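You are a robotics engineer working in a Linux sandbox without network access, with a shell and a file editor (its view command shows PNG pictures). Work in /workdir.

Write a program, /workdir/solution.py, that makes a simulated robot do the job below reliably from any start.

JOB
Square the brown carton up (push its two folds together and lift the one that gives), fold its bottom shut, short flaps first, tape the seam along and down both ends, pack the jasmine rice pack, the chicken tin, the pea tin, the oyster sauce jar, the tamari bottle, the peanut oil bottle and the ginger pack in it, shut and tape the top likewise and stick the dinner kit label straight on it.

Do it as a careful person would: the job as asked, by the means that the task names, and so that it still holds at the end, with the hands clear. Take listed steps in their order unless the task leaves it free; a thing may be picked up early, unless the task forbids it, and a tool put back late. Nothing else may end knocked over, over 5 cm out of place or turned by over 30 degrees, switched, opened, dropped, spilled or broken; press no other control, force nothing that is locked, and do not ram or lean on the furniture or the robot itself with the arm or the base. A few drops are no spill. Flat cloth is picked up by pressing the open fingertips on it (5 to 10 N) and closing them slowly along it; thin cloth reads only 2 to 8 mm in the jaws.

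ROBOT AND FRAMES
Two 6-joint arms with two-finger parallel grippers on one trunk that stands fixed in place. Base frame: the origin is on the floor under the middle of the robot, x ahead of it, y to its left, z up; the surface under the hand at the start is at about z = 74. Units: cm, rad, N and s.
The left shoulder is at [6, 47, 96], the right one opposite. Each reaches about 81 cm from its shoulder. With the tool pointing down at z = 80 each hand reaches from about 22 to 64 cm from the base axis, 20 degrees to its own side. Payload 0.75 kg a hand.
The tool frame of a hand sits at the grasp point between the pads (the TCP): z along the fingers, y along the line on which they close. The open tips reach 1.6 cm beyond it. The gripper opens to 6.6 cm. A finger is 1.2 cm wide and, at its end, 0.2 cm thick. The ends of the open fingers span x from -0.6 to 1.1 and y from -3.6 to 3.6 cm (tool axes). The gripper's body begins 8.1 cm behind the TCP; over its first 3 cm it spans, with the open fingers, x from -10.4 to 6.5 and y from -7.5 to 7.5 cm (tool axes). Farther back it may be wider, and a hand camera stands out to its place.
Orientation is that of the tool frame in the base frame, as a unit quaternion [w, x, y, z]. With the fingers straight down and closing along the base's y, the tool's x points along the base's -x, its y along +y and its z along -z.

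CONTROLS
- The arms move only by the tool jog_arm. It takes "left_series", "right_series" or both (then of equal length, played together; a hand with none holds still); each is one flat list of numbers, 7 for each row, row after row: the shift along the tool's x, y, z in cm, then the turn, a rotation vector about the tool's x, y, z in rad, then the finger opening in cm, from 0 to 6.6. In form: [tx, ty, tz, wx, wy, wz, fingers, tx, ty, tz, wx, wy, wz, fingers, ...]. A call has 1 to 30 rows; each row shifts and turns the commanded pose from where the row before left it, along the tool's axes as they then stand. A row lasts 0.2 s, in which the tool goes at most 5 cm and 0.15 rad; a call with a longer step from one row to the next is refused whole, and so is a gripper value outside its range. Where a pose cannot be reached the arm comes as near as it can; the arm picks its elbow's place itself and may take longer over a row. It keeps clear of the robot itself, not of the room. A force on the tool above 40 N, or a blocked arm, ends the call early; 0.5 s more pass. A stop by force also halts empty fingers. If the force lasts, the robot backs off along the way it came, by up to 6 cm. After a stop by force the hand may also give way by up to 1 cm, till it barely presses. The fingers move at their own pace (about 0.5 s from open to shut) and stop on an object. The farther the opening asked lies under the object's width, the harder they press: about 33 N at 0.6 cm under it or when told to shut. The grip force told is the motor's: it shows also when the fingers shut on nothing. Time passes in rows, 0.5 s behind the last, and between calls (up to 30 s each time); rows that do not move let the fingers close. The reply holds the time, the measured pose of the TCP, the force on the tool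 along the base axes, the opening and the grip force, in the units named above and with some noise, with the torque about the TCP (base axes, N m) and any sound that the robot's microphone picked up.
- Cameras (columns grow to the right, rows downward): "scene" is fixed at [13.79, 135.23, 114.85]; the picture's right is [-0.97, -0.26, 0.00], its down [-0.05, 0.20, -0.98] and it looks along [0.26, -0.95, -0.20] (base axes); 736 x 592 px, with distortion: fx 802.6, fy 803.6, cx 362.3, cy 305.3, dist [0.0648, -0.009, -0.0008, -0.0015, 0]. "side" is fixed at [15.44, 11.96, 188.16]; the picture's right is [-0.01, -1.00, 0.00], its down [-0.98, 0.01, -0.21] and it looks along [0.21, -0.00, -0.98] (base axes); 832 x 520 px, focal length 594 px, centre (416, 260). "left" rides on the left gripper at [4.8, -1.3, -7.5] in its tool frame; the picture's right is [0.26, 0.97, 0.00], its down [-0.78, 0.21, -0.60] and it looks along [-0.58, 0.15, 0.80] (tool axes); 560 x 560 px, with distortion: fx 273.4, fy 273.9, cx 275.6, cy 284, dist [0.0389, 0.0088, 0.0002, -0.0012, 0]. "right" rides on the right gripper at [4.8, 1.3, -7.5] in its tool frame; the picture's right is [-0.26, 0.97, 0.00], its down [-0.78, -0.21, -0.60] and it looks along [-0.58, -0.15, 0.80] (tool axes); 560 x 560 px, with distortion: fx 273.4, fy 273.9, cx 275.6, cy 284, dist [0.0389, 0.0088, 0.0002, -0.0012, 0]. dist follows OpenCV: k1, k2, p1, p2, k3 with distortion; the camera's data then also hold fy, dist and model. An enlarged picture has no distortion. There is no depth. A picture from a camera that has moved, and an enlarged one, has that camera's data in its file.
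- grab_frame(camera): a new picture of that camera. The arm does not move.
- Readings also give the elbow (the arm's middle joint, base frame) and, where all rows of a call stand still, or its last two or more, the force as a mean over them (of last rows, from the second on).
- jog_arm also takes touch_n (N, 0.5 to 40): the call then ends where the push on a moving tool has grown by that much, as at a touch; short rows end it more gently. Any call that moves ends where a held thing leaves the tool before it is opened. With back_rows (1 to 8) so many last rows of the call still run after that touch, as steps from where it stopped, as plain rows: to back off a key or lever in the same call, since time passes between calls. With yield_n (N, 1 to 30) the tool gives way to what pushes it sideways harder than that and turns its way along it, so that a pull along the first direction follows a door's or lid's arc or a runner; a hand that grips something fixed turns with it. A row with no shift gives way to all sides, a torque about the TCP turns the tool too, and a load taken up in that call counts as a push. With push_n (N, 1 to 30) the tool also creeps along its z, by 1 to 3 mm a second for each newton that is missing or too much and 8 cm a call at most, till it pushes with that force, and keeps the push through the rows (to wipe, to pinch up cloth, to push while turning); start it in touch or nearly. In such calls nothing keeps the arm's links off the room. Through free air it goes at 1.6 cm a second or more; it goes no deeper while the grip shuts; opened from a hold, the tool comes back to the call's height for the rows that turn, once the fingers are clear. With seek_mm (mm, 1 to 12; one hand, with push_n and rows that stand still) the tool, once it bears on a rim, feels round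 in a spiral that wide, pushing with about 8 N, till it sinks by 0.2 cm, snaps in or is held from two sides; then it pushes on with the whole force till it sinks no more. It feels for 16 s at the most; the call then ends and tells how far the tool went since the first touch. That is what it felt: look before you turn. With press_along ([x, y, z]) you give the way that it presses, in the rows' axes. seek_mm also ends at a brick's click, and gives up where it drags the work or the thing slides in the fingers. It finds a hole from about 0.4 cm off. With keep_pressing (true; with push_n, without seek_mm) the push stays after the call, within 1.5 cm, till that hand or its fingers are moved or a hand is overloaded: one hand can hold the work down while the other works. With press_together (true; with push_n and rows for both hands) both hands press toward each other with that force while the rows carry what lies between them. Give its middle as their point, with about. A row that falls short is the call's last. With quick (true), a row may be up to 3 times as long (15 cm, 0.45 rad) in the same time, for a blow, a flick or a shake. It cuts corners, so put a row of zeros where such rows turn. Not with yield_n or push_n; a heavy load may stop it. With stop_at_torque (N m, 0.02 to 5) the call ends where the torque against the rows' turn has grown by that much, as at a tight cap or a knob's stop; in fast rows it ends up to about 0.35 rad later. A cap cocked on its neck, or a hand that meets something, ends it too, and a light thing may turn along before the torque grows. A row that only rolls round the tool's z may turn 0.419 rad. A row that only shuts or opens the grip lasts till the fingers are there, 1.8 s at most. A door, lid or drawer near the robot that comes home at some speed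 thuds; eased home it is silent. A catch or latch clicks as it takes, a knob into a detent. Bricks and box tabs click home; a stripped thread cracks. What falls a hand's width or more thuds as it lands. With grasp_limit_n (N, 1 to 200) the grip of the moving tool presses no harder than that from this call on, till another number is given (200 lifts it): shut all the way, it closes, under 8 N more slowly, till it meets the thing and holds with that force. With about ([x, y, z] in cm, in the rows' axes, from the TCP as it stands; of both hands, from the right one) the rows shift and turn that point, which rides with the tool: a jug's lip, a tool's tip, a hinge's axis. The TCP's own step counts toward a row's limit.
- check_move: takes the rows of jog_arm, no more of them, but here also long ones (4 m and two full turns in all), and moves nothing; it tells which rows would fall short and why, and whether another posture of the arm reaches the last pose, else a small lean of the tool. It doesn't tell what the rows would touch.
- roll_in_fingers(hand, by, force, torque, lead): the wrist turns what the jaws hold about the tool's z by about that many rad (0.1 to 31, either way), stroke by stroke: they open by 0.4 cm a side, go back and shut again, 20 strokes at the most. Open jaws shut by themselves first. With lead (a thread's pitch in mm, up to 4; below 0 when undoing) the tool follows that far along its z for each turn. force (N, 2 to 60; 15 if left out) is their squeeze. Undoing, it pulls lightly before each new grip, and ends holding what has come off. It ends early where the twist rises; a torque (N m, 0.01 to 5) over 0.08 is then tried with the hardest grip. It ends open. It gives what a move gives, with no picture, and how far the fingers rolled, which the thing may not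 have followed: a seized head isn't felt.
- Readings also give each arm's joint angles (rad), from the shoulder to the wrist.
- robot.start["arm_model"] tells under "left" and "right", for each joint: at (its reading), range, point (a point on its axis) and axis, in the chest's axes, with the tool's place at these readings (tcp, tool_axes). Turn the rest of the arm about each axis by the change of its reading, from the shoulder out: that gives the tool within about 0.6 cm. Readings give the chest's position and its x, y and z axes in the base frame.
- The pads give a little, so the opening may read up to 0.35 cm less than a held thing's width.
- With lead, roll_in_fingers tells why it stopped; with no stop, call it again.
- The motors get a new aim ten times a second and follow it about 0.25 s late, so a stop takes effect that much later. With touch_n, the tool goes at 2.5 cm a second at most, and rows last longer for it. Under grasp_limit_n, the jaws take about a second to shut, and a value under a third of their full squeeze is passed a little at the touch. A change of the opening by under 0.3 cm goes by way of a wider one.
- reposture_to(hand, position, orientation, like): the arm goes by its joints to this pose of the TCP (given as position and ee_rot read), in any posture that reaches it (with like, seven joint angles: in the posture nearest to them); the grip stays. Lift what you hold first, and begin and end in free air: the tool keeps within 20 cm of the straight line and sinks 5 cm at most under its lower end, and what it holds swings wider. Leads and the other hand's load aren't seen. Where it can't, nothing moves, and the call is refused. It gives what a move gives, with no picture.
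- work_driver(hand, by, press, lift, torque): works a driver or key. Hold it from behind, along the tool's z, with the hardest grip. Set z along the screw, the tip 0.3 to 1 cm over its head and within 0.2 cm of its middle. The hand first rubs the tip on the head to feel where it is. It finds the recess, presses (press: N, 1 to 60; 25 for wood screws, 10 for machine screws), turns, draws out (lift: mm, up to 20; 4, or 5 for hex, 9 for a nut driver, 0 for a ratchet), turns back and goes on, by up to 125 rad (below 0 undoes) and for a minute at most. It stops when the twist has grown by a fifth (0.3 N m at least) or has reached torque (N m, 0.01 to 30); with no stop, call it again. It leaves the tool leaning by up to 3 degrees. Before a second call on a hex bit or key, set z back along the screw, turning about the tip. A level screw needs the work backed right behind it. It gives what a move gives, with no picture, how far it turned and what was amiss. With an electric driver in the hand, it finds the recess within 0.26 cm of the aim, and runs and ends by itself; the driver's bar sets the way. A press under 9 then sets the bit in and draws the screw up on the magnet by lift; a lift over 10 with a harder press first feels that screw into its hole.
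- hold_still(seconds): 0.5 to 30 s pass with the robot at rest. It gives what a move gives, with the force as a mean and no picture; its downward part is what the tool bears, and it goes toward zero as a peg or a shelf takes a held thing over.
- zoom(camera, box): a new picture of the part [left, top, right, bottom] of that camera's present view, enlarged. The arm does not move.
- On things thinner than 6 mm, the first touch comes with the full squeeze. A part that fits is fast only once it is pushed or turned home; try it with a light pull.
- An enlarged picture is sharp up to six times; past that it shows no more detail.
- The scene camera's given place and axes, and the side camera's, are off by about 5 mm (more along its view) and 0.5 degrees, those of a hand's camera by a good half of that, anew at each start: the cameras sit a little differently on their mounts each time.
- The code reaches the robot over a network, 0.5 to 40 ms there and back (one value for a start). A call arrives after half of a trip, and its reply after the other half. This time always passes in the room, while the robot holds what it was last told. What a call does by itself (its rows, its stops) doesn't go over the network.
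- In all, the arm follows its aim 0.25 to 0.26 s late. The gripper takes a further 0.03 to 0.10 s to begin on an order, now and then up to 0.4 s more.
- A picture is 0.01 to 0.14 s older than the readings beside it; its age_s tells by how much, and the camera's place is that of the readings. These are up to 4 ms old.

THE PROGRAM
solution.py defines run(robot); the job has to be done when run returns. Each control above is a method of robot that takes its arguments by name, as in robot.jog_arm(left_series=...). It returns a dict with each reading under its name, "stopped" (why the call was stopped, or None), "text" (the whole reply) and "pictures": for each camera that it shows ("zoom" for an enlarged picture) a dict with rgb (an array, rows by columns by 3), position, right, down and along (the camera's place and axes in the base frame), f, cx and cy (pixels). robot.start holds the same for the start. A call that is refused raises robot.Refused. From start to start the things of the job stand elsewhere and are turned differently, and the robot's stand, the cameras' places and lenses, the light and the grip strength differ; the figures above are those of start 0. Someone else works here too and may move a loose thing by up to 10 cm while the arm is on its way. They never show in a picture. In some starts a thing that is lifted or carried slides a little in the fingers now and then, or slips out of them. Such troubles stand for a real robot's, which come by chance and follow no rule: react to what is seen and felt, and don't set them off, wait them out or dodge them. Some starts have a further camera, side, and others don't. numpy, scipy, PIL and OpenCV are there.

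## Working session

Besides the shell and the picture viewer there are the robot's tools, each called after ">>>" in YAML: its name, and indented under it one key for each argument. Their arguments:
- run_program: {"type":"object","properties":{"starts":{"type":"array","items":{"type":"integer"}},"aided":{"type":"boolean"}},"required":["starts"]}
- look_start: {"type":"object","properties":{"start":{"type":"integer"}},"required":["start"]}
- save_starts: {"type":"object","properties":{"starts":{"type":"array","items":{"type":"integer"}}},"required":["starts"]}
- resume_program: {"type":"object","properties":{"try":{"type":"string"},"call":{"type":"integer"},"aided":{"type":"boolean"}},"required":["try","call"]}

Start 0 reads:
time: 0.0
left_position: [42.06, 37.62, 103.07]
left_ee_rot: [-0.006, 0.001, 1.0, 0.002]
left_contact_force: [-0.3, 0.0, -0.1]
left_wrist_torque: [0.01, -0.01, 0.01]
left_finger_gap: 6.61
left_grip_force: 0.0
left_joint angles: [0.255, 0.056, 0.0, 1.602, 0.0, 1.497, 0.251]
left_elbow: [13.12, 44.93, 125.62]
right_position: [34.82, -6.35, 99.22]
right_ee_rot: [-0.004, 0.0, 1.0, -0.006]
right_contact_force: [-0.8, -1.2, -1.1]
right_wrist_torque: [0.02, -0.03, 0.0]
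right_finger_gap: 6.58
right_grip_force: 0.1
right_joint angles: [0.955, 0.522, 0.0, 1.044, 0.0, 1.59, 0.953]
right_elbow: [17.48, -30.97, 118.95]
chest position: [-0.01, -0.01, 95.99]
chest axes: [[1.0, 0.0, 0.0], [0.0, 1.0, 0.0], [0.0, 0.0, 1.0]]
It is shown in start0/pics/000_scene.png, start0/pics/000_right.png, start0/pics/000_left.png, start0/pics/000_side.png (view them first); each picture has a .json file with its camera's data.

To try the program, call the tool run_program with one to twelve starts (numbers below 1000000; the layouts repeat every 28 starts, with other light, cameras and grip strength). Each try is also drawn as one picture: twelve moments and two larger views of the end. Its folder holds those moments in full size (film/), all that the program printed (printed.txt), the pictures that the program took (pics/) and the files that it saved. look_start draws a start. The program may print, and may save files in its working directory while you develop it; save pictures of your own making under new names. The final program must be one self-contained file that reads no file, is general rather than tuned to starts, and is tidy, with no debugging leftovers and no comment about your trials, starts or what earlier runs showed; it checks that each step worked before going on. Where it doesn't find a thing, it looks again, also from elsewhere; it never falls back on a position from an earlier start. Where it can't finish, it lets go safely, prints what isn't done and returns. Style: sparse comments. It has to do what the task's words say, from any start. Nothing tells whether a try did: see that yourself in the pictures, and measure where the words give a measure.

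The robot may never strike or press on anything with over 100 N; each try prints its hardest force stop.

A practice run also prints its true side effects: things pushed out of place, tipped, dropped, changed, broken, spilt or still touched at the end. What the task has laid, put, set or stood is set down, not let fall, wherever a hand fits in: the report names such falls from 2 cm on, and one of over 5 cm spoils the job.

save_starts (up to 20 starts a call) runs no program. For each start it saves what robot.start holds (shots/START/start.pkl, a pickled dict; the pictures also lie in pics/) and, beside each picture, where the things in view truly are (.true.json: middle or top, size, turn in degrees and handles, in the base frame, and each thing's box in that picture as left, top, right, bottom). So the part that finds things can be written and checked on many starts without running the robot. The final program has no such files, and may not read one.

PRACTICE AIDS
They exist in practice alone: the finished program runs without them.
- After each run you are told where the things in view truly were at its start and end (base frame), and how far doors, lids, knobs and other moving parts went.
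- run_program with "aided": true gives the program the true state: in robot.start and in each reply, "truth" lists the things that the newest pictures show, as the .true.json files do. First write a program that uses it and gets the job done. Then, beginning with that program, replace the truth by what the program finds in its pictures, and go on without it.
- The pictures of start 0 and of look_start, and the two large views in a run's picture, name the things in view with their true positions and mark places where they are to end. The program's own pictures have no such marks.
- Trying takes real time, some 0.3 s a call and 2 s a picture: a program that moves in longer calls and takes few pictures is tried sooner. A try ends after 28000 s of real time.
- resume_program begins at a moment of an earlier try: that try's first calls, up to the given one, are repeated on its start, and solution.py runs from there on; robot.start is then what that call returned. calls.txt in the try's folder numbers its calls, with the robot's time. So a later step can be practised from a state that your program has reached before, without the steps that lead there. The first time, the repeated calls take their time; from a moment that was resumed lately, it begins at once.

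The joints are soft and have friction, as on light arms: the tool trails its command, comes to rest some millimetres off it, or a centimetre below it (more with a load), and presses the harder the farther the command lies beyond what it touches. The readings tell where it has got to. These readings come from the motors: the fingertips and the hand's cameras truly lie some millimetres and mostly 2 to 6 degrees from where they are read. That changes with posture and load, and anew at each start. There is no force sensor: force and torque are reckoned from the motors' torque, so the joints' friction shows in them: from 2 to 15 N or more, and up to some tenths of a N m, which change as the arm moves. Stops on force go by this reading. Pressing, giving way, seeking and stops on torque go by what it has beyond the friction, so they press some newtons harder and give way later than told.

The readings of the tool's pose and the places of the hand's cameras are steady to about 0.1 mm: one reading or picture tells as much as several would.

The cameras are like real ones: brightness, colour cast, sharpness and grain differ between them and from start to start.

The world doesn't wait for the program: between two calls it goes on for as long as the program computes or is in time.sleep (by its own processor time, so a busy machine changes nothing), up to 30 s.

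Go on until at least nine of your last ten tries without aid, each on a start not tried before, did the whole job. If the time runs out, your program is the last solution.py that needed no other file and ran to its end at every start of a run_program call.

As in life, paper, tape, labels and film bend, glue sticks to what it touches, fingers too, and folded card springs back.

```bash
cd /workdir; ls -laR . | head -50; cat start0/pics/*.json; nproc; free -g
```

```text
.:
total 16
drwxr-xr-x  4 agent agent 4096 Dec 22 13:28 .
drwxr-xr-x 22 root  root  4096 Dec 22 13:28 ..
drwxr-xr-x  2 agent agent 4096 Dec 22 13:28 pics
drwxr-xr-x  3 agent agent 4096 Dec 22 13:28 start0

./pics:
total 8
drwxr-xr-x 2 agent agent 4096 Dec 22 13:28 .
drwxr-xr-x 4 agent agent 4096 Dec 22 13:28 ..

./start0:
total 12
drwxr-xr-x 3 agent agent 4096 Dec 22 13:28 .
drwxr-xr-x 4 agent agent 4096 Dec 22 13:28 ..
drwxr-xr-x 2 agent agent 4096 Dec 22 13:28 pics

./start0/pics:
total 1940
drwxr-xr-x 2 agent agent   4096 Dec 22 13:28 .
drwxr-xr-x 3 agent agent   4096 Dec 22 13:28 ..
-rw-r--r-- 1 agent agent    273 Jan  1  1970 000_left.json
-rw-r--r-- 1 agent agent 392721 Jan  1  1970 000_left.png
-rw-r--r-- 1 agent agent    276 Jan  1  1970 000_right.json
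-rw-r--r-- 1 agent agent 389725 Jan  1  1970 000_right.png
-rw-r--r-- 1 agent agent    277 Jan  1  1970 000_scene.json
-rw-r--r-- 1 agent agent 566249 Jan  1  1970 000_scene.png
-rw-r--r-- 1 agent agent    196 Jan  1  1970 000_side.json
-rw-r--r-- 1 agent agent 605187 Jan  1  1970 000_side.png
{"position": [37.39, 36.33, 110.6], "right": [-0.2536, 0.9673, 0.0051], "down": [0.7828, 0.2021, 0.5885], "along": [0.5683, 0.1531, -0.8084], "f": 273.4, "cx": 275.6, "cy": 284.0, "fy": 273.9, "dist": [0.0389, 0.0088, 0.0002, -0.0012, 0], "model": "radial", "age_s": 0.024}{"position": [30.09, -4.99, 106.85], "right": [0.2562, 0.9665, -0.0144], "down": [0.7796, -0.1978, 0.5941], "along": [0.5715, -0.1634, -0.8042], "f": 273.4, "cx": 275.6, "cy": 284.0, "fy": 273.9, "dist": [0.0389, 0.0088, 0.0002, -0.0012, 0], "model": "radial", "age_s": 0.019}{"position": [13.79, 135.23, 114.85], "right": [-0.9654, -0.2606, 0.0], "down": [-0.0528, 0.1958, -0.9792], "along": [0.2552, -0.9454, -0.2028], "f": 802.6, "cx": 362.3, "cy": 305.3, "fy": 803.6, "dist": [0.0648, -0.009, -0.0008, -0.0015, 0], "model": "radial", "age_s": 0.034}{"position": [15.44, 11.96, 188.16], "right": [-0.0109, -0.9999, 0.0], "down": [-0.978, 0.0107, -0.2082], "along": [0.2082, -0.0023, -0.9781], "f": 594.5, "cx": 416.0, "cy": 260.0, "age_s": 0.032}2
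               total        used        free      shared  buff/cache   available
Mem:               3           0           3           0           0           3
Swap:              0           0           0
```

View /workdir/start0/pics/000_scene.png

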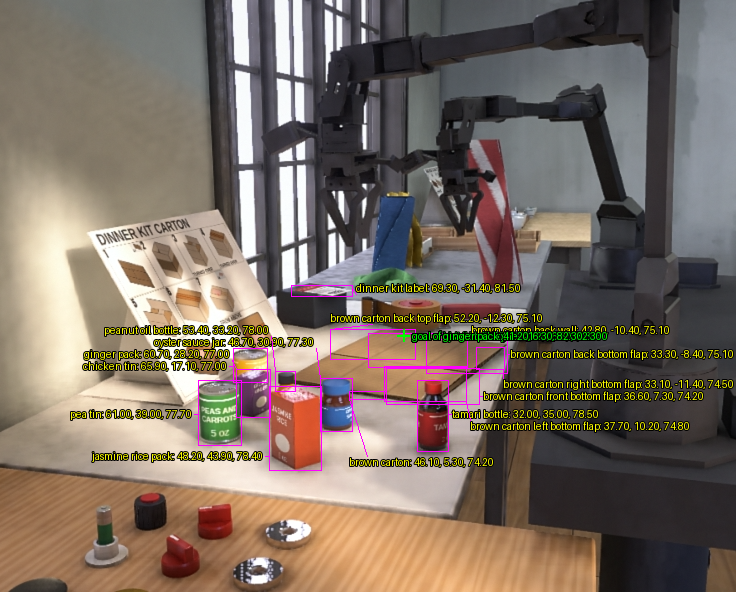

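View /workdir/start0/pics/000_side.png

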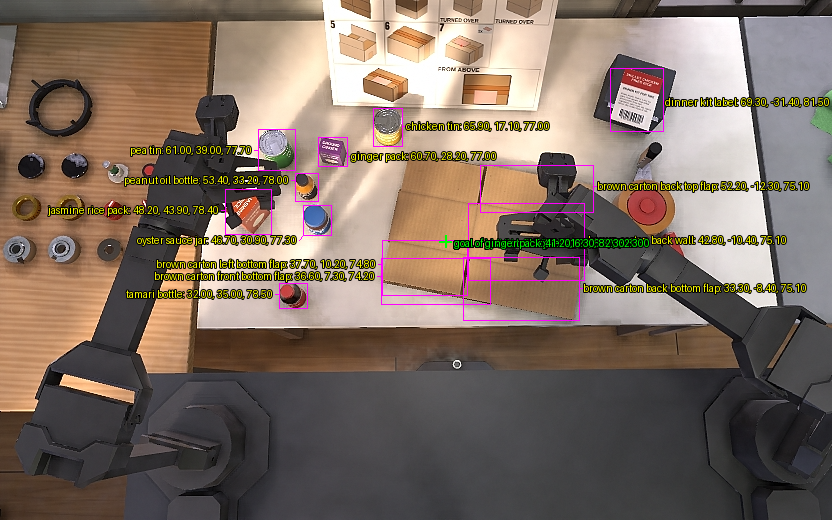

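View /workdir/start0/pics/000_left.png

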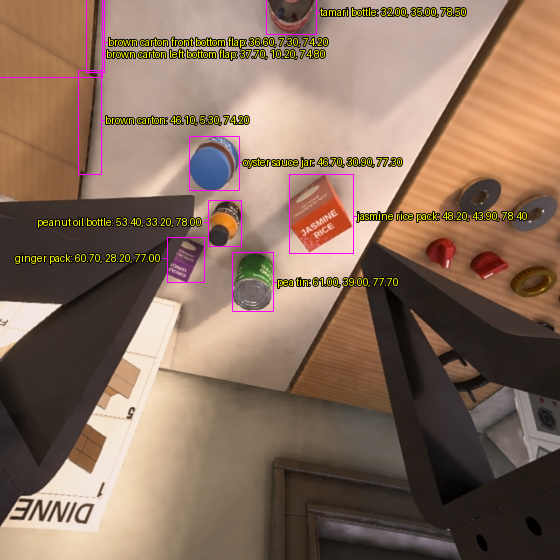

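View /workdir/start0/pics/000_right.png

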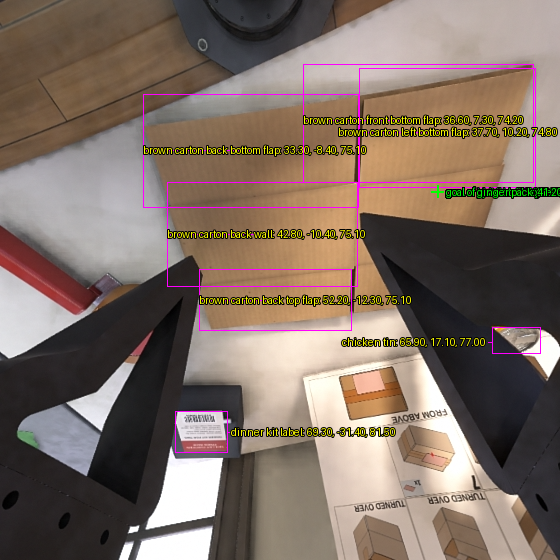

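>>> save_starts:
  starts: [0,1,2,3,4,5,6,7,8,9,10,11,12,13,14,15,16,17,18,19]

```text
shots/0: start.pkl, pics/000_scene.true.json, pics/000_right.true.json, pics/000_left.true.json, pics/000_side.true.json
shots/1: start.pkl, pics/000_scene.true.json, pics/000_right.true.json, pics/000_left.true.json, pics/000_side.true.json
shots/2: start.pkl, pics/000_scene.true.json, pics/000_right.true.json, pics/000_left.true.json, pics/000_side.true.json
shots/3: start.pkl, pics/000_scene.true.json, pics/000_right.true.json, pics/000_left.true.json, pics/000_side.true.json
shots/4: start.pkl, pics/000_scene.true.json, pics/000_right.true.json, pics/000_left.true.json, pics/000_side.true.json
shots/5: start.pkl, pics/000_scene.true.json, pics/000_right.true.json, pics/000_left.true.json, pics/000_side.true.json
shots/6: start.pkl, pics/000_scene.true.json, pics/000_right.true.json, pics/000_left.true.json, pics/000_side.true.json
shots/7: start.pkl, pics/000_scene.true.json, pics/000_right.true.json, pics/000_left.true.json, pics/000_side.true.json
shots/8: start.pkl, pics/000_scene.true.json, pics/000_right.true.json, pics/000_left.true.json, pics/000_side.true.json
shots/9: start.pkl, pics/000_scene.true.json, pics/000_right.true.json, pics/000_left.true.json, pics/000_side.true.json
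shots/10: start.pkl, pics/000_scene.true.json, pics/000_right.true.json, pics/000_left.true.json, pics/000_side.true.json
shots/11: start.pkl, pics/000_scene.true.json, pics/000_right.true.json, pics/000_left.true.json, pics/000_side.true.json
shots/12: start.pkl, pics/000_scene.true.json, pics/000_right.true.json, pics/000_left.true.json, pics/000_side.true.json
shots/13: start.pkl, pics/000_scene.true.json, pics/000_right.true.json, pics/000_left.true.json, pics/000_side.true.json
shots/14: start.pkl, pics/000_scene.true.json, pics/000_right.true.json, pics/000_left.true.json, pics/000_side.true.json
shots/15: start.pkl, pics/000_scene.true.json, pics/000_right.true.json, pics/000_left.true.json, pics/000_side.true.json
shots/16: start.pkl, pics/000_scene.true.json, pics/000_right.true.json, pics/000_left.true.json, pics/000_side.true.json
shots/17: start.pkl, pics/000_scene.true.json, pics/000_right.true.json, pics/000_left.true.json, pics/000_side.true.json
shots/18: start.pkl, pics/000_scene.true.json, pics/000_right.true.json, pics/000_left.true.json, pics/000_side.true.json
shots/19: start.pkl, pics/000_scene.true.json, pics/000_right.true.json, pics/000_left.true.json, pics/000_side.true.json
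```

>>> save_starts:
  starts: [20,21,22,23,24,25,26,27]

```text
shots/20: start.pkl, pics/000_scene.true.json, pics/000_right.true.json, pics/000_left.true.json, pics/000_side.true.json
shots/21: start.pkl, pics/000_scene.true.json, pics/000_right.true.json, pics/000_left.true.json, pics/000_side.true.json
shots/22: start.pkl, pics/000_scene.true.json, pics/000_right.true.json, pics/000_left.true.json, pics/000_side.true.json
shots/23: start.pkl, pics/000_scene.true.json, pics/000_right.true.json, pics/000_left.true.json, pics/000_side.true.json
shots/24: start.pkl, pics/000_scene.true.json, pics/000_right.true.json, pics/000_left.true.json, pics/000_side.true.json
shots/25: start.pkl, pics/000_scene.true.json, pics/000_right.true.json, pics/000_left.true.json, pics/000_side.true.json
shots/26: start.pkl, pics/000_scene.true.json, pics/000_right.true.json, pics/000_left.true.json, pics/000_side.true.json
shots/27: start.pkl, pics/000_scene.true.json, pics/000_right.true.json, pics/000_left.true.json, pics/000_side.true.json
```

```bash
cd /workdir; ls shots/0 shots/0/pics; cat shots/0/pics/000_side.true.json; echo; python3 -c "
import pickle
d=pickle.load(open('shots/0/start.pkl','rb'))
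for k,v in d.items():
    if k=='pictures':
        for c,p in v.items(): print(c,{a:(b if a!='rgb' else b.shape) for a,b in p.items()})
    else: print(k,':',v)
"; python3 --version; pip list 2>/dev/null; which gcc g++ cc
```

```text
shots/0:
pics
start.pkl

shots/0/pics:
000_left.json
000_left.png
000_left.true.json
000_right.json
000_right.png
000_right.true.json
000_scene.json
000_scene.png
000_scene.true.json
000_side.json
000_side.png
000_side.true.json
{"time_s": 0.0, "things": [{"name": "brown carton", "centre": [46.1, 5.3, 74.2], "size": [22.0, 11.1, 0.4], "yaw": -102.0, "tilt": 0, "foot_top_z": [74.0, 74.3]}, {"name": "jasmine rice pack", "centre": [48.2, 43.9, 78.4], "size": [5.6, 4.0, 8.8], "yaw": 143.0, "tilt": 0, "foot_top_z": [74.0, 82.8], "box": [225, 189, 271, 234]}, {"name": "brown carton inside", "top": [41.2, 6.3, 82.3], "size": [20.8, 14.8], "yaw": -102.0}, {"name": "chicken tin", "centre": [65.9, 17.1, 77.0], "size": [5.4, 5.4, 6.0], "yaw": 174.0, "tilt": 0, "foot_top_z": [74.0, 80.0], "box": [373, 108, 402, 146]}, {"name": "pea tin", "centre": [61.0, 39.0, 77.7], "size": [5.4, 5.4, 7.4], "yaw": -65.0, "tilt": 0, "foot_top_z": [74.0, 81.4], "box": [258, 129, 295, 170]}, {"name": "oyster sauce jar", "centre": [46.7, 30.9, 77.3], "size": [4.6, 4.6, 6.6], "yaw": 89.0, "tilt": 0, "foot_top_z": [74.0, 80.6], "box": [303, 205, 331, 235]}, {"name": "tamari bottle", "centre": [32.0, 35.0, 78.5], "size": [4.0, 4.0, 9.0], "yaw": 75.0, "tilt": 0, "foot_top_z": [74.0, 83.0], "box": [279, 283, 307, 308]}, {"name": "peanut oil bottle", "centre": [53.4, 33.2, 78.0], "size": [3.6, 3.6, 8.0], "yaw": -109.0, "tilt": 0, "foot_top_z": [74.0, 82.0], "box": [295, 173, 318, 201]}, {"name": "ginger pack", "centre": [60.7, 28.2, 77.0], "size": [4.4, 3.0, 6.0], "yaw": -103.0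, "tilt": 0, "foot_top_z": [74.0, 80.0], "box": [318, 137, 347, 166]}, {"name": "dinner kit label", "centre": [69.3, -31.4, 81.5], "size": [7.6, 11.4, 0.0], "yaw": -110.0, "tilt": 0, "foot_top_z": [81.4, 81.6], "box": [610, 68, 663, 131]}, {"name": "brown carton back bottom flap", "centre": [33.3, -8.4, 75.1], "handles": [[29.4, -11.2, 75.1]], "moves": "turns", "axis": [-0.21, -0.98, 0.0], "pivot": [37.3, -9.2, 75.1], "now": 0.0, "shut_open": [90.0, 0.0], "box": [463, 257, 579, 320]}, {"name": "brown carton right bottom flap", "centre": [33.1, -11.4, 74.5], "handles": [[30.5, -8.2, 74.4]], "moves": "turns", "axis": [0.21, 0.98, -0.03], "pivot": [37.1, -12.2, 74.5], "now": -0.0, "shut_open": [90.0, 0.0]}, {"name": "brown carton back wall", "centre": [42.8, -10.4, 75.1], "moves": "turns", "axis": [-0.98, 0.21, 0.0], "pivot": [40.5, -21.1, 74.9], "now": 178.0, "shut_open": [90.0, 0.0], "box": [468, 203, 584, 280]}, {"name": "brown carton front bottom flap", "centre": [36.6, 7.3, 74.2], "handles": [[34.2, 11.4, 74.2]], "moves": "turns", "axis": [0.21, 0.98, 0.0], "pivot": [40.6, 6.4, 74.2], "now": 0.0, "shut_open": [90.0, 0.0], "box": [381, 258, 490, 304]}, {"name": "brown carton left bottom flap", "centre": [37.7, 10.2, 74.8], "handles": [[34.0, 8.3, 74.9]], "moves": "turns", "axis": [-0.21, -0.98, 0.03], "pivot": [41.6, 9.3, 74.8], "now": 0.0, "shut_open": [90.0, 0.0], "box": [382, 240, 467, 295]}, {"name": "brown carton back top flap", "centre": [52.2, -12.3, 75.1], "handles": [[55.3, -13.0, 75.1]], "moves": "turns", "axis": [0.21, 0.98, 0.0], "pivot": [48.2, -11.5, 75.1], "now": 0.0, "shut_open": [90.0, 0.0], "box": [480, 165, 593, 212]}]}
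stopped : None
text : time: 0.0
left_position: [42.06, 37.62, 103.07]
left_ee_rot: [-0.006, 0.001, 1.0, 0.002]
left_contact_force: [-0.3, 0.0, -0.1]
left_wrist_torque: [0.01, -0.01, 0.01]
left_finger_gap: 6.61
left_grip_force: 0.0
left_joint angles: [0.255, 0.056, 0.0, 1.602, 0.0, 1.497, 0.251]
left_elbow: [13.12, 44.93, 125.62]
right_position: [34.82, -6.35, 99.22]
right_ee_rot: [-0.004, 0.0, 1.0, -0.006]
right_contact_force: [-0.8, -1.2, -1.1]
right_wrist_torque: [0.02, -0.03, 0.0]
right_finger_gap: 6.58
right_grip_force: 0.1
right_joint angles: [0.955, 0.522, 0.0, 1.044, 0.0, 1.59, 0.953]
right_elbow: [17.48, -30.97, 118.95]
chest position: [-0.01, -0.01, 95.99]
chest axes: [[1.0, 0.0, 0.0], [0.0, 1.0, 0.0], [0.0, 0.0, 1.0]]
time : 0.0
left_position : [42.06, 37.62, 103.07]
left_ee_rot : [-0.006, 0.001, 1.0, 0.002]
left_contact_force : [-0.3, 0.0, -0.1]
left_wrist_torque : [0.01, -0.01, 0.01]
left_finger_gap : 6.61
left_grip_force : 0.0
left_joint angles : [0.255, 0.056, 0.0, 1.602, 0.0, 1.497, 0.251]
left_elbow : [13.12, 44.93, 125.62]
right_position : [34.82, -6.35, 99.22]
right_ee_rot : [-0.004, 0.0, 1.0, -0.006]
right_contact_force : [-0.8, -1.2, -1.1]
right_wrist_torque : [0.02, -0.03, 0.0]
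right_finger_gap : 6.58
right_grip_force : 0.1
right_joint angles : [0.955, 0.522, 0.0, 1.044, 0.0, 1.59, 0.953]
right_elbow : [17.48, -30.97, 118.95]
chest position : [-0.01, -0.01, 95.99]
chest axes : [[1.0, 0.0, 0.0], [0.0, 1.0, 0.0], [0.0, 0.0, 1.0]]
scene {'position': array([ 13.79, 135.23, 114.85]), 'right': array([-0.9654, -0.2606,  0.    ]), 'down': array([-0.0528,  0.1958, -0.9792]), 'along': array([ 0.2552, -0.9454, -0.2028]), 'f': 802.6, 'cx': 362.3, 'cy': 305.3, 'fy': 803.6, 'dist': array([ 0.0648, -0.009 , -0.0008, -0.0015,  0.    ]), 'model': 'radial', 'age_s': 0.034, 'rgb': (592, 736, 3)}
right {'position': array([ 30.09,  -4.99, 106.85]), 'right': array([ 0.2562,  0.9665, -0.0144]), 'down': array([ 0.7796, -0.1978,  0.5941]), 'along': array([ 0.5715, -0.1634, -0.8042]), 'f': 273.4, 'cx': 275.6, 'cy': 284.0, 'fy': 273.9, 'dist': array([ 0.0389,  0.0088,  0.0002, -0.0012,  0.    ]), 'model': 'radial', 'age_s': 0.019, 'rgb': (560, 560, 3)}
left {'position': array([ 37.39,  36.33, 110.6 ]), 'right': array([-0.2536,  0.9673,  0.0051]), 'down': array([0.7828, 0.2021, 0.5885]), 'along': array([ 0.5683,  0.1531, -0.8084]), 'f': 273.4, 'cx': 275.6, 'cy': 284.0, 'fy': 273.9, 'dist': array([ 0.0389,  0.0088,  0.0002, -0.0012,  0.    ]), 'model': 'radial', 'age_s': 0.024, 'rgb': (560, 560, 3)}
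side {'position': array([ 15.44,  11.96, 188.16]), 'right': array([-0.0109, -0.9999,  0.    ]), 'down': array([-0.978 ,  0.0107, -0.2082]), 'along': array([ 0.2082, -0.0023, -0.9781]), 'f': 594.5, 'cx': 416.0, 'cy': 260.0, 'age_s': 0.032, 'rgb': (520, 832, 3)}
arm_model : {'left': {'at': [0.25464, 0.05568, 0.0, 1.60169, -0.00035, 1.49697, 0.25203], 'range': [[-3.05433, 3.05433], [-1.81514, 1.22173], [0.0, 0.0], [0.03491, 3.10669], [-3.05433, 3.05433], [-1.8326, 2.19911], [-3.05433, 3.05433]], 'point': [[6.0, 47.0, -4.8], [6.0, 47.0, 0.0], [6.0, 47.0, 0.0], [13.37, 45.08, 29.62], [32.65, 40.06, 27.89], [42.29, 37.56, 27.03], [42.16, 37.59, 16.56]], 'axis': [[0.0, 0.0, -1.0], [0.2519, 0.9678, 0.0], [0.0, 0.0, 0.0], [0.2519, 0.9678, 0.0], [-0.9641, 0.2509, 0.0864], [0.2519, 0.9678, 0.0003], [0.0123, -0.0035, 0.9999]], 'slides': [False, False, False, False, False, False, False], 'tcp': [42.05, 37.62, 7.06], 'tool_axes': [[-0.9999, 0.0017, 0.0115], [0.0018, 1.0, 0.0034], [-0.0115, 0.0035, -0.9999]]}, 'right': {'at': [0.95417, 0.52168, 0.0, 1.04353, -0.00035, 1.59069, 0.95278], 'range': [[-3.05433, 3.05433], [-1.81514, 1.22173], [0.0, 0.0], [0.03491, 3.10669], [-3.05433, 3.05433], [-1.8326, 2.19911], [-3.05433, 3.05433]], 'point': [[6.0, -47.0, -4.8], [6.0, -47.0, 0.0], [6.0, -47.0, 0.0], [17.63, -30.59, 23.04], [29.2, -14.27, 23.15], [34.98, -6.11, 23.21], [34.89, -6.24, 12.73]], 'axis': [[0.0, 0.0, 1.0], [-0.8159, 0.5782, 0.0], [0.0, 0.0, 0.0], [-0.8159, 0.5782, 0.0], [0.5782, 0.8159, 0.0055], [-0.8159, 0.5782, -0.0003], [-0.0081, -0.0119, -0.9999]], 'slides': [False, False, False, False, False, False, False], 'tcp': [34.82, -6.35, 3.23], 'tool_axes': [[-1.0, -0.0006, 0.0073], [-0.0007, 0.9999, -0.0119], [-0.0073, -0.0119, -0.9999]]}}
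Python 3.13.15which: no gcc in (/usr/local/sbin:/usr/local/bin:/usr/sbin:/usr/bin:/sbin:/bin)
which: no g++ in (/usr/local/sbin:/usr/local/bin:/usr/sbin:/usr/bin:/sbin:/bin)
which: no cc in (/usr/local/sbin:/usr/local/bin:/usr/sbin:/usr/bin:/sbin:/bin)
```

```bash
cd /workdir; python3 -c "
import numpy,scipy,cv2,PIL;print(numpy.__version__,scipy.__version__,cv2.__version__,PIL.__version__)
import pkgutil;print([m.name for m in pkgutil.iter_modules() if 'site-packages' in str(m.module_finder)])
"
cat > summ.py <<'E'
import json,glob,pickle
for s in range(28):
    T={}
    for f in glob.glob(f'shots/{s}/pics/*.true.json'):
        for t in json.load(open(f))['things']: T[t['name']]=t
    d=pickle.load(open(f'shots/{s}/start.pkl','rb'))
    print('==',s,d['left_position'],d['right_position'],'scene',d['pictures']['scene']['position'],d['pictures']['scene']['f'],'side',d['pictures']['side']['position'],d['pictures']['side']['f'],d['chest position'])
    for n,t in T.items():
        if 'flap' in n or 'wall' in n: continue
        if s<3 or 'carton' in n or 'label' in n or 'tape' in n: print('   ',n,t.get('centre',t.get('top')),t.get('size'),t.get('yaw'))
E
python3 summ.py
```

```text
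2.3.5 1.16.1 4.12.0 12.3.0
['OpenGL', 'PIL', 'absl', 'etils', 'fsspec', 'glfw', 'importlib_resources', 'mujoco', 'numpy', 'scipy', 'typing_extensions', 'zipp']
== 0 [42.06, 37.62, 103.07] [34.82, -6.35, 99.22] scene [ 13.79 135.23 114.85] 802.6 side [ 15.44  11.96 188.16] 594.5 [-0.01, -0.01, 95.99]
    brown carton [46.1, 5.3, 74.2] [22.0, 11.1, 0.4] -102.0
    jasmine rice pack [48.2, 43.9, 78.4] [5.6, 4.0, 8.8] 143.0
    brown carton inside [41.2, 6.3, 82.3] [20.8, 14.8] -102.0
    chicken tin [65.9, 17.1, 77.0] [5.4, 5.4, 6.0] 174.0
    pea tin [61.0, 39.0, 77.7] [5.4, 5.4, 7.4] -65.0
    oyster sauce jar [46.7, 30.9, 77.3] [4.6, 4.6, 6.6] 89.0
    tamari bottle [32.0, 35.0, 78.5] [4.0, 4.0, 9.0] 75.0
    peanut oil bottle [53.4, 33.2, 78.0] [3.6, 3.6, 8.0] -109.0
    ginger pack [60.7, 28.2, 77.0] [4.4, 3.0, 6.0] -103.0
    dinner kit label [69.3, -31.4, 81.5] [7.6, 11.4, 0.0] -110.0
== 1 [33.02, 71.38, 105.05] [33.21, -12.09, 99.44] scene [ 14.38 -96.86 123.64] 645.1 side [  9.81  11.79 203.41] 559.5 [-0.0, 0.01, 96.02]
    brown carton [48.7, -12.9, 74.2] [22.0, 11.1, 0.4] -87.0
    jasmine rice pack [57.6, 8.3, 78.4] [5.6, 4.0, 8.8] 39.0
    brown carton inside [43.8, -13.2, 82.3] [20.8, 14.8] -87.0
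    chicken tin [48.9, 9.6, 77.0] [5.4, 5.4, 6.0] -147.0
    pea tin [56.1, 22.9, 77.7] [5.4, 5.4, 7.4] 141.0
    oyster sauce jar [43.4, 19.0, 77.3] [4.6, 4.6, 6.6] 136.0
    tamari bottle [46.3, 28.0, 78.5] [4.0, 4.0, 9.0] -18.0
    peanut oil bottle [35.2, 33.1, 78.0] [3.6, 3.6, 8.0] -167.0
    ginger pack [30.3, 17.2, 77.0] [4.4, 3.0, 6.0] 165.0
    dinner kit label [75.1, -42.8, 81.5] [7.6, 11.4, 0.0] -114.0
    burner head [41.7, 65.3, 75.2] [5.0, 5.0, 2.5] -125.0
== 2 [37.84, 24.31, 102.76] [32.53, -14.0, 103.85] scene [ -1.58 -87.91 111.42] 652.6 side [ 32.19 -10.4  188.01] 714.3 [0.01, -0.0, 96.02]
    brown carton [49.7, -7.0, 74.2] [22.0, 11.1, 0.4] -90.0
    jasmine rice pack [54.8, 23.5, 78.4] [5.6, 4.0, 8.8] -67.0
    brown carton inside [44.7, -7.0, 82.3] [20.8, 14.8] -90.0
    chicken tin [70.1, 18.9, 77.0] [5.4, 5.4, 6.0] -10.0
    pea tin [49.0, 8.4, 77.7] [5.4, 5.4, 7.4] 118.0
    oyster sauce jar [66.9, 28.2, 77.3] [4.6, 4.6, 6.6] -22.0
    tamari bottle [44.9, 18.6, 78.5] [4.0, 4.0, 9.0] 179.0
    peanut oil bottle [47.7, 34.2, 78.0] [3.6, 3.6, 8.0] -124.0
    ginger pack [57.0, 33.1, 77.0] [4.4, 3.0, 6.0] 48.0
    dinner kit label [71.7, -46.0, 81.5] [7.6, 11.4, 0.0] -90.0
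== 3 [38.72, 29.28, 105.35] [28.38, -5.73, 107.09] scene [ -4.33  79.68 122.53] 802.6 side [ 25.91 -24.57 183.28] 596.1 [-0.0, 0.0, 96.01]
    brown carton [45.2, -3.2, 74.2] [22.0, 11.1, 0.4] -85.0
    brown carton inside [40.3, -3.6, 82.3] [20.8, 14.8] -85.0
    dinner kit label [70.6, -29.9, 81.5] [7.6, 11.4, 0.0] -113.0
== 4 [43.07, 41.72, 103.79] [28.87, 2.18, 99.05] scene [ 23.21 -84.18 111.65] 638.9 side [  7.03 -17.88 219.04] 714.3 [-0.0, -0.0, 96.01]
    brown carton [44.7, 13.0, 74.2] [22.0, 11.1, 0.4] -90.0
    brown carton inside [39.7, 13.0, 82.3] [20.8, 14.8] -90.0
    dinner kit label [66.7, -26.0, 81.5] [7.6, 11.4, 0.0] -90.0
== 5 [34.93, 23.09, 107.58] [35.26, -2.84, 102.26] scene [ 27.58  93.02 132.39] 775.8 side [ 67.86   6.76 190.61] 675.8 [-0.02, 0.0, 96.0]
    brown carton [42.8, -0.5, 74.2] [22.0, 11.1, 0.4] -79.0
    brown carton inside [38.0, -1.5, 82.3] [20.8, 14.8] -79.0
    dinner kit label [76.2, -34.4, 81.5] [7.6, 11.4, 0.0] -107.0
== 6 [39.08, 28.39, 108.02] [35.07, -4.45, 99.22] scene [  1.85  83.93 121.97] 802.6 side [ 24.89 -29.12 180.55] 596.6 [-0.01, -0.02, 95.99]
    brown carton [47.7, -1.4, 74.2] [22.0, 11.1, 0.4] -97.0
    brown carton inside [42.8, -0.9, 82.3] [20.8, 14.8] -97.0
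    dinner kit label [72.6, -29.8, 81.5] [7.6, 11.4, 0.0] -62.0
== 7 [42.07, 76.19, 98.51] [36.54, -20.4, 102.54] scene [ 32.52  12.96 207.83] 765.1 side [ -8.46  59.72 186.8 ] 714.3 [0.0, -0.0, 96.01]
    brown carton [31.4, -13.7, 74.2] [22.0, 11.1, 0.4] -82.0
    brown carton inside [26.5, -14.4, 82.3] [20.8, 14.8] -82.0
    dinner kit label [68.5, -42.0, 81.5] [7.6, 11.4, 0.0] -113.0
== 8 [35.59, 31.57, 102.17] [35.09, -4.61, 103.3] scene [  7.97 -92.   110.13] 549.8 side [ 17.44   2.09 192.05] 638.4 [-0.01, 0.0, 95.99]
    brown carton [45.7, 2.4, 74.2] [22.0, 11.1, 0.4] -88.0
    brown carton inside [40.7, 2.2, 82.3] [20.8, 14.8] -88.0
    dinner kit label [75.2, -33.0, 81.5] [7.6, 11.4, 0.0] -116.0
== 9 [31.05, 16.96, 108.07] [26.9, -10.83, 106.41] scene [ 31.24 116.19 144.82] 802.6 side [ 22.7    0.19 188.09] 596.6 [-0.01, 0.01, 95.99]
    brown carton [37.5, -6.5, 74.2] [22.0, 11.1, 0.4] -72.0
    brown carton inside [32.8, -8.0, 82.3] [20.8, 14.8] -72.0
    dinner kit label [71.7, -42.1, 81.5] [7.6, 11.4, 0.0] -125.0
== 10 [42.67, 34.12, 104.67] [34.92, -5.84, 99.15] scene [ 22.41  91.42 118.03] 796.6 side [ 27.56   2.96 185.9 ] 705.7 [0.01, 0.02, 96.0]
    brown carton [44.7, 3.0, 74.2] [22.0, 11.1, 0.4] -90.0
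    brown carton inside [39.7, 3.0, 82.3] [20.8, 14.8] -90.0
    dinner kit label [66.7, -36.0, 81.5] [7.6, 11.4, 0.0] -90.0
== 11 [40.49, 31.43, 104.95] [34.68, -6.95, 99.31] scene [ 21.71  96.27 122.21] 802.6 side [  4.44  13.63 185.51] 564.5 [-0.01, 0.01, 96.0]
    brown carton [44.7, 3.0, 74.2] [22.0, 11.1, 0.4] -90.0
    brown carton inside [39.7, 3.0, 82.3] [20.8, 14.8] -90.0
    dinner kit label [66.7, -36.0, 81.5] [7.6, 11.4, 0.0] -90.0
== 12 [35.74, 21.77, 105.09] [33.81, -10.65, 99.26] scene [   1.89 -118.91  134.92] 802.6 side [ 21.79  -6.8  187.74] 689.3 [0.0, 0.01, 96.03]
    brown carton [43.2, 0.4, 74.2] [22.0, 11.1, 0.4] -70.0
    brown carton inside [38.5, -1.2, 82.3] [20.8, 14.8] -70.0
    dinner kit label [74.3, -35.0, 81.5] [7.6, 11.4, 0.0] -101.0
== 13 [33.29, 37.43, 105.6] [28.73, -4.1, 107.42] scene [ 85.05  85.81 131.07] 780.5 side [ -38.14 -118.25  181.44] 714.3 [-0.03, -0.0, 95.98]
    brown carton [33.9, 5.2, 74.2] [22.0, 11.1, 0.4] -82.0
    brown carton inside [29.0, 4.5, 82.3] [20.8, 14.8] -82.0
    dinner kit label [66.6, -30.1, 81.5] [7.6, 11.4, 0.0] -83.0
== 14 [30.02, 37.59, 107.79] [28.84, 2.49, 99.09] scene [-23.   156.98 159.88] 802.6 side [ 23.98   1.98 191.2 ] 666.1 [0.02, -0.02, 96.02]
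    brown carton [48.7, 24.4, 74.2] [22.0, 11.1, 0.4] -102.0
    brown carton inside [43.9, 25.4, 82.3] [20.8, 14.8] -102.0
    dinner kit label [74.6, -29.0, 81.5] [7.6, 11.4, 0.0] -59.0
== 15 [43.15, 39.11, 106.27] [35.28, -2.64, 99.07] scene [  2.91  99.05 111.64] 802.6 side [  7.77  37.   216.57] 714.3 [-0.01, -0.02, 96.01]
    brown carton [48.1, 5.6, 74.2] [22.0, 11.1, 0.4] -91.0
    brown carton inside [43.1, 5.7, 82.3] [20.8, 14.8] -91.0
    dinner kit label [67.8, -21.4, 81.5] [7.6, 11.4, 0.0] -88.0
== 16 [34.62, 7.4, 99.29] [31.05, -17.05, 105.9] scene [  17.06 -103.76  117.6 ] 574.6 side [  5.69 -12.99 185.49] 651.3 [-0.0, 0.02, 96.01]
    brown carton [30.1, -13.0, 74.2] [22.0, 11.1, 0.4] -83.0
    brown carton inside [25.1, -13.6, 82.3] [20.8, 14.8] -83.0
    dinner kit label [72.0, -46.7, 81.5] [7.6, 11.4, 0.0] -88.0
== 17 [33.99, 24.42, 107.55] [35.08, -4.47, 99.14] scene [  0.84 -85.41 120.2 ] 586.6 side [  9.64  18.38 221.87] 714.3 [-0.01, 0.01, 96.0]
    brown carton [46.4, 3.0, 74.2] [22.0, 11.1, 0.4] -92.0
    brown carton inside [41.4, 3.1, 82.3] [20.8, 14.8] -92.0
    dinner kit label [69.3, -39.7, 81.5] [7.6, 11.4, 0.0] -87.0
== 18 [33.08, 25.65, 110.9] [28.57, -5.04, 106.66] scene [ 16.85 -95.42 128.99] 664.8 side [ -0.84 -21.18 220.36] 714.3 [-0.02, -0.01, 96.0]
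    brown carton [36.6, -3.6, 74.2] [22.0, 11.1, 0.4] -102.0
    brown carton inside [31.8, -2.6, 82.3] [20.8, 14.8] -102.0
    dinner kit label [67.0, -43.0, 81.5] [7.6, 11.4, 0.0] -86.0
== 19 [38.81, 33.76, 104.03] [35.18, -3.17, 99.14] scene [ 11.21 -90.18 118.29] 663.9 side [ 19.75   8.7  188.38] 628.1 [0.03, 0.0, 96.0]
    brown carton [38.8, 3.2, 74.2] [22.0, 11.1, 0.4] -91.0
    brown carton inside [33.8, 3.4, 82.3] [20.8, 14.8] -91.0
    dinner kit label [73.9, -37.4, 81.5] [7.6, 11.4, 0.0] -58.0
== 20 [33.53, 31.63, 105.13] [28.98, 0.52, 99.19] scene [  0.47  99.12 123.68] 659.7 side [-14.98  28.64 217.65] 714.3 [0.0, 0.01, 95.99]
    brown carton [39.7, 8.0, 74.2] [22.0, 11.1, 0.4] -90.0
    brown carton inside [34.7, 8.0, 82.3] [20.8, 14.8] -90.0
    dinner kit label [61.7, -31.0, 81.5] [7.6, 11.4, 0.0] -90.0
== 21 [32.63, 33.1, 101.9] [35.45, 0.02, 99.33] scene [ 11.35 -89.97 117.25] 565.9 side [-10.98 -14.97 218.71] 714.3 [-0.0, -0.01, 95.99]
    brown carton [41.2, 9.5, 74.2] [22.0, 11.1, 0.4] -60.0
    brown carton inside [36.9, 7.0, 82.3] [20.8, 14.8] -60.0
    dinner kit label [71.8, -31.7, 81.5] [7.6, 11.4, 0.0] -51.0
== 22 [34.08, 24.37, 103.78] [34.0, -9.85, 104.09] scene [   7.09 -125.41  126.42] 802.6 side [ 58.57   1.45 223.14] 714.3 [-0.01, -0.01, 96.0]
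    brown carton [45.3, -6.1, 74.2] [22.0, 11.1, 0.4] -82.0
    brown carton inside [40.4, -6.8, 82.3] [20.8, 14.8] -82.0
    dinner kit label [64.7, -37.3, 81.5] [7.6, 11.4, 0.0] -98.0
== 23 [38.25, 16.95, 99.28] [31.85, -15.48, 104.15] scene [  7.02 -96.98 110.11] 586.8 side [ 14.1  -16.61 184.56] 642.0 [0.01, -0.01, 95.99]
    brown carton [35.9, -10.3, 74.2] [22.0, 11.1, 0.4] -83.0
    brown carton inside [31.0, -10.9, 82.3] [20.8, 14.8] -83.0
    dinner kit label [74.9, -42.5, 81.5] [7.6, 11.4, 0.0] -107.0
== 24 [35.87, 31.05, 111.99] [28.61, -4.45, 106.06] scene [  0.85  91.41 107.31] 802.6 side [1.9000e-01 8.5800e+00 2.2041e+02] 714.3 [-0.01, -0.01, 96.02]
    brown carton [44.7, 3.0, 74.2] [22.0, 11.1, 0.4] -90.0
    brown carton inside [39.7, 3.0, 82.3] [20.8, 14.8] -90.0
    dinner kit label [66.7, -36.0, 81.5] [7.6, 11.4, 0.0] -90.0
== 25 [26.07, 12.82, 109.65] [27.64, -8.79, 105.25] scene [ 14.52 -98.15 125.17] 668.6 side [ 22.5  -39.81 185.81] 614.6 [-0.01, -0.01, 95.99]
    brown carton [44.7, -7.0, 74.2] [22.0, 11.1, 0.4] -90.0
    brown carton inside [39.7, -7.0, 82.3] [20.8, 14.8] -90.0
    dinner kit label [66.7, -46.0, 81.5] [7.6, 11.4, 0.0] -90.0
== 26 [36.25, 30.74, 110.12] [28.8, -3.44, 107.11] scene [-27.35 162.05 141.02] 802.6 side [ 10.   -19.24 220.83] 714.3 [-0.02, 0.01, 95.99]
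    brown carton [44.7, 8.0, 74.2] [22.0, 11.1, 0.4] -90.0
    brown carton inside [39.7, 8.0, 82.3] [20.8, 14.8] -90.0
    dinner kit label [66.7, -31.0, 81.5] [7.6, 11.4, 0.0] -90.0
== 27 [36.65, 28.62, 106.27] [35.07, -4.63, 99.23] scene [ 20.36  91.77 118.76] 800.3 side [ 11.48   8.59 182.65] 671.1 [0.0, 0.02, 96.0]
    brown carton [35.5, -2.7, 74.2] [22.0, 11.1, 0.4] -80.0
    brown carton inside [30.6, -3.5, 82.3] [20.8, 14.8] -80.0
    dinner kit label [69.1, -31.6, 81.5] [7.6, 11.4, 0.0] -105.0
```

```bash
cd /workdir; mkdir -p v; cat > mont.py <<'E'
import sys
from PIL import Image
def mont(files,out,cols,scale=1.0):
    ims=[Image.open(f).convert('RGB') if isinstance(f,str) else f for f in files]
    w=int(max(i.width for i in ims)*scale);h=int(max(i.height for i in ims)*scale)
    rows=(len(ims)+cols-1)//cols
    M=Image.new('RGB',(w*cols,h*rows))
    for k,i in enumerate(ims):
        M.paste(i.resize((int(i.width*scale),int(i.height*scale)),Image.LANCZOS),((k%cols)*w,(k//cols)*h))
    M.save(out)
if __name__=='__main__':
    mont(sys.argv[4:],sys.argv[1],int(sys.argv[2]),float(sys.argv[3]))
E
python3 mont.py v/a.jpg 3 0.7 shots/{1,2,3,4,5,6,7,8,9}/pics/000_side.png
```

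```text
(no output)
```

View /workdir/v/a.jpg

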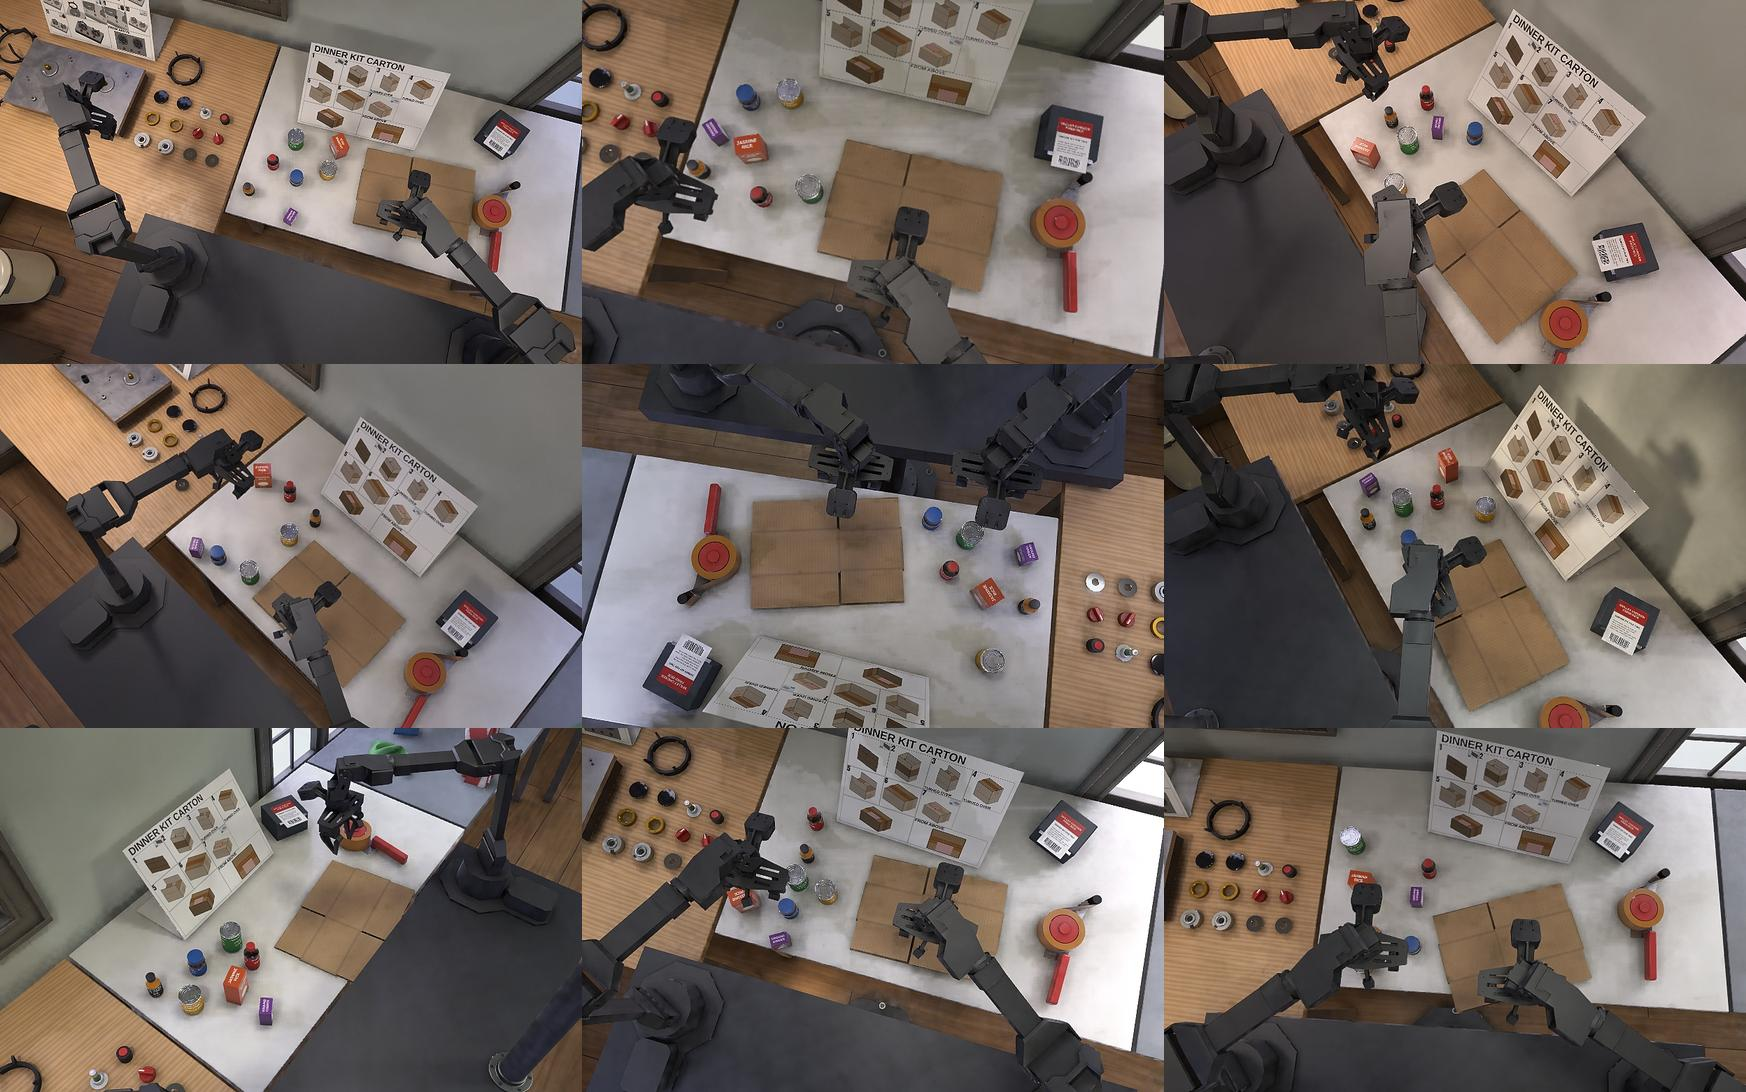

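```bash
cd /workdir; cat > solution.py <<'E'
import numpy as np, os, time, json
def proj(p,X):
    d=np.array(X)-p['position']
    return p['cx']+p['f']*d@p['right']/(d@p['along']), p['cy']+p['f']*d@p['down']/(d@p['along'])
def run(robot):
    print(os.getcwd(), [m for m in dir(robot) if not m.startswith('_')])
    P=robot.start['pictures']
    for cam,X,r in [('side',(78,-4,84),110),('scene',(78,-4,84),110),('side',(46,-47,76),130),('scene',(46,-47,76),170),('side',(70,-46,80),70),('scene',(70,-46,80),90),('scene',(50,-15,75),170),('scene',(56,-50,76),70),('side',(56,-50,76),45)]:
        u,v=proj(P[cam],X)
        t=time.time()
        r=robot.zoom(camera=cam,box=[max(0,u-r),max(0,v-r),min(u+r,P[cam]['rgb'].shape[1]),min(v+r,P[cam]['rgb'].shape[0])])
        print(time.time()-t,r['text'],{k:(v if k!='rgb' else v.shape) for k,v in r['pictures']['zoom'].items()})
    print(json.dumps(r.get('truth')))
E
```

```text
(no output)
```

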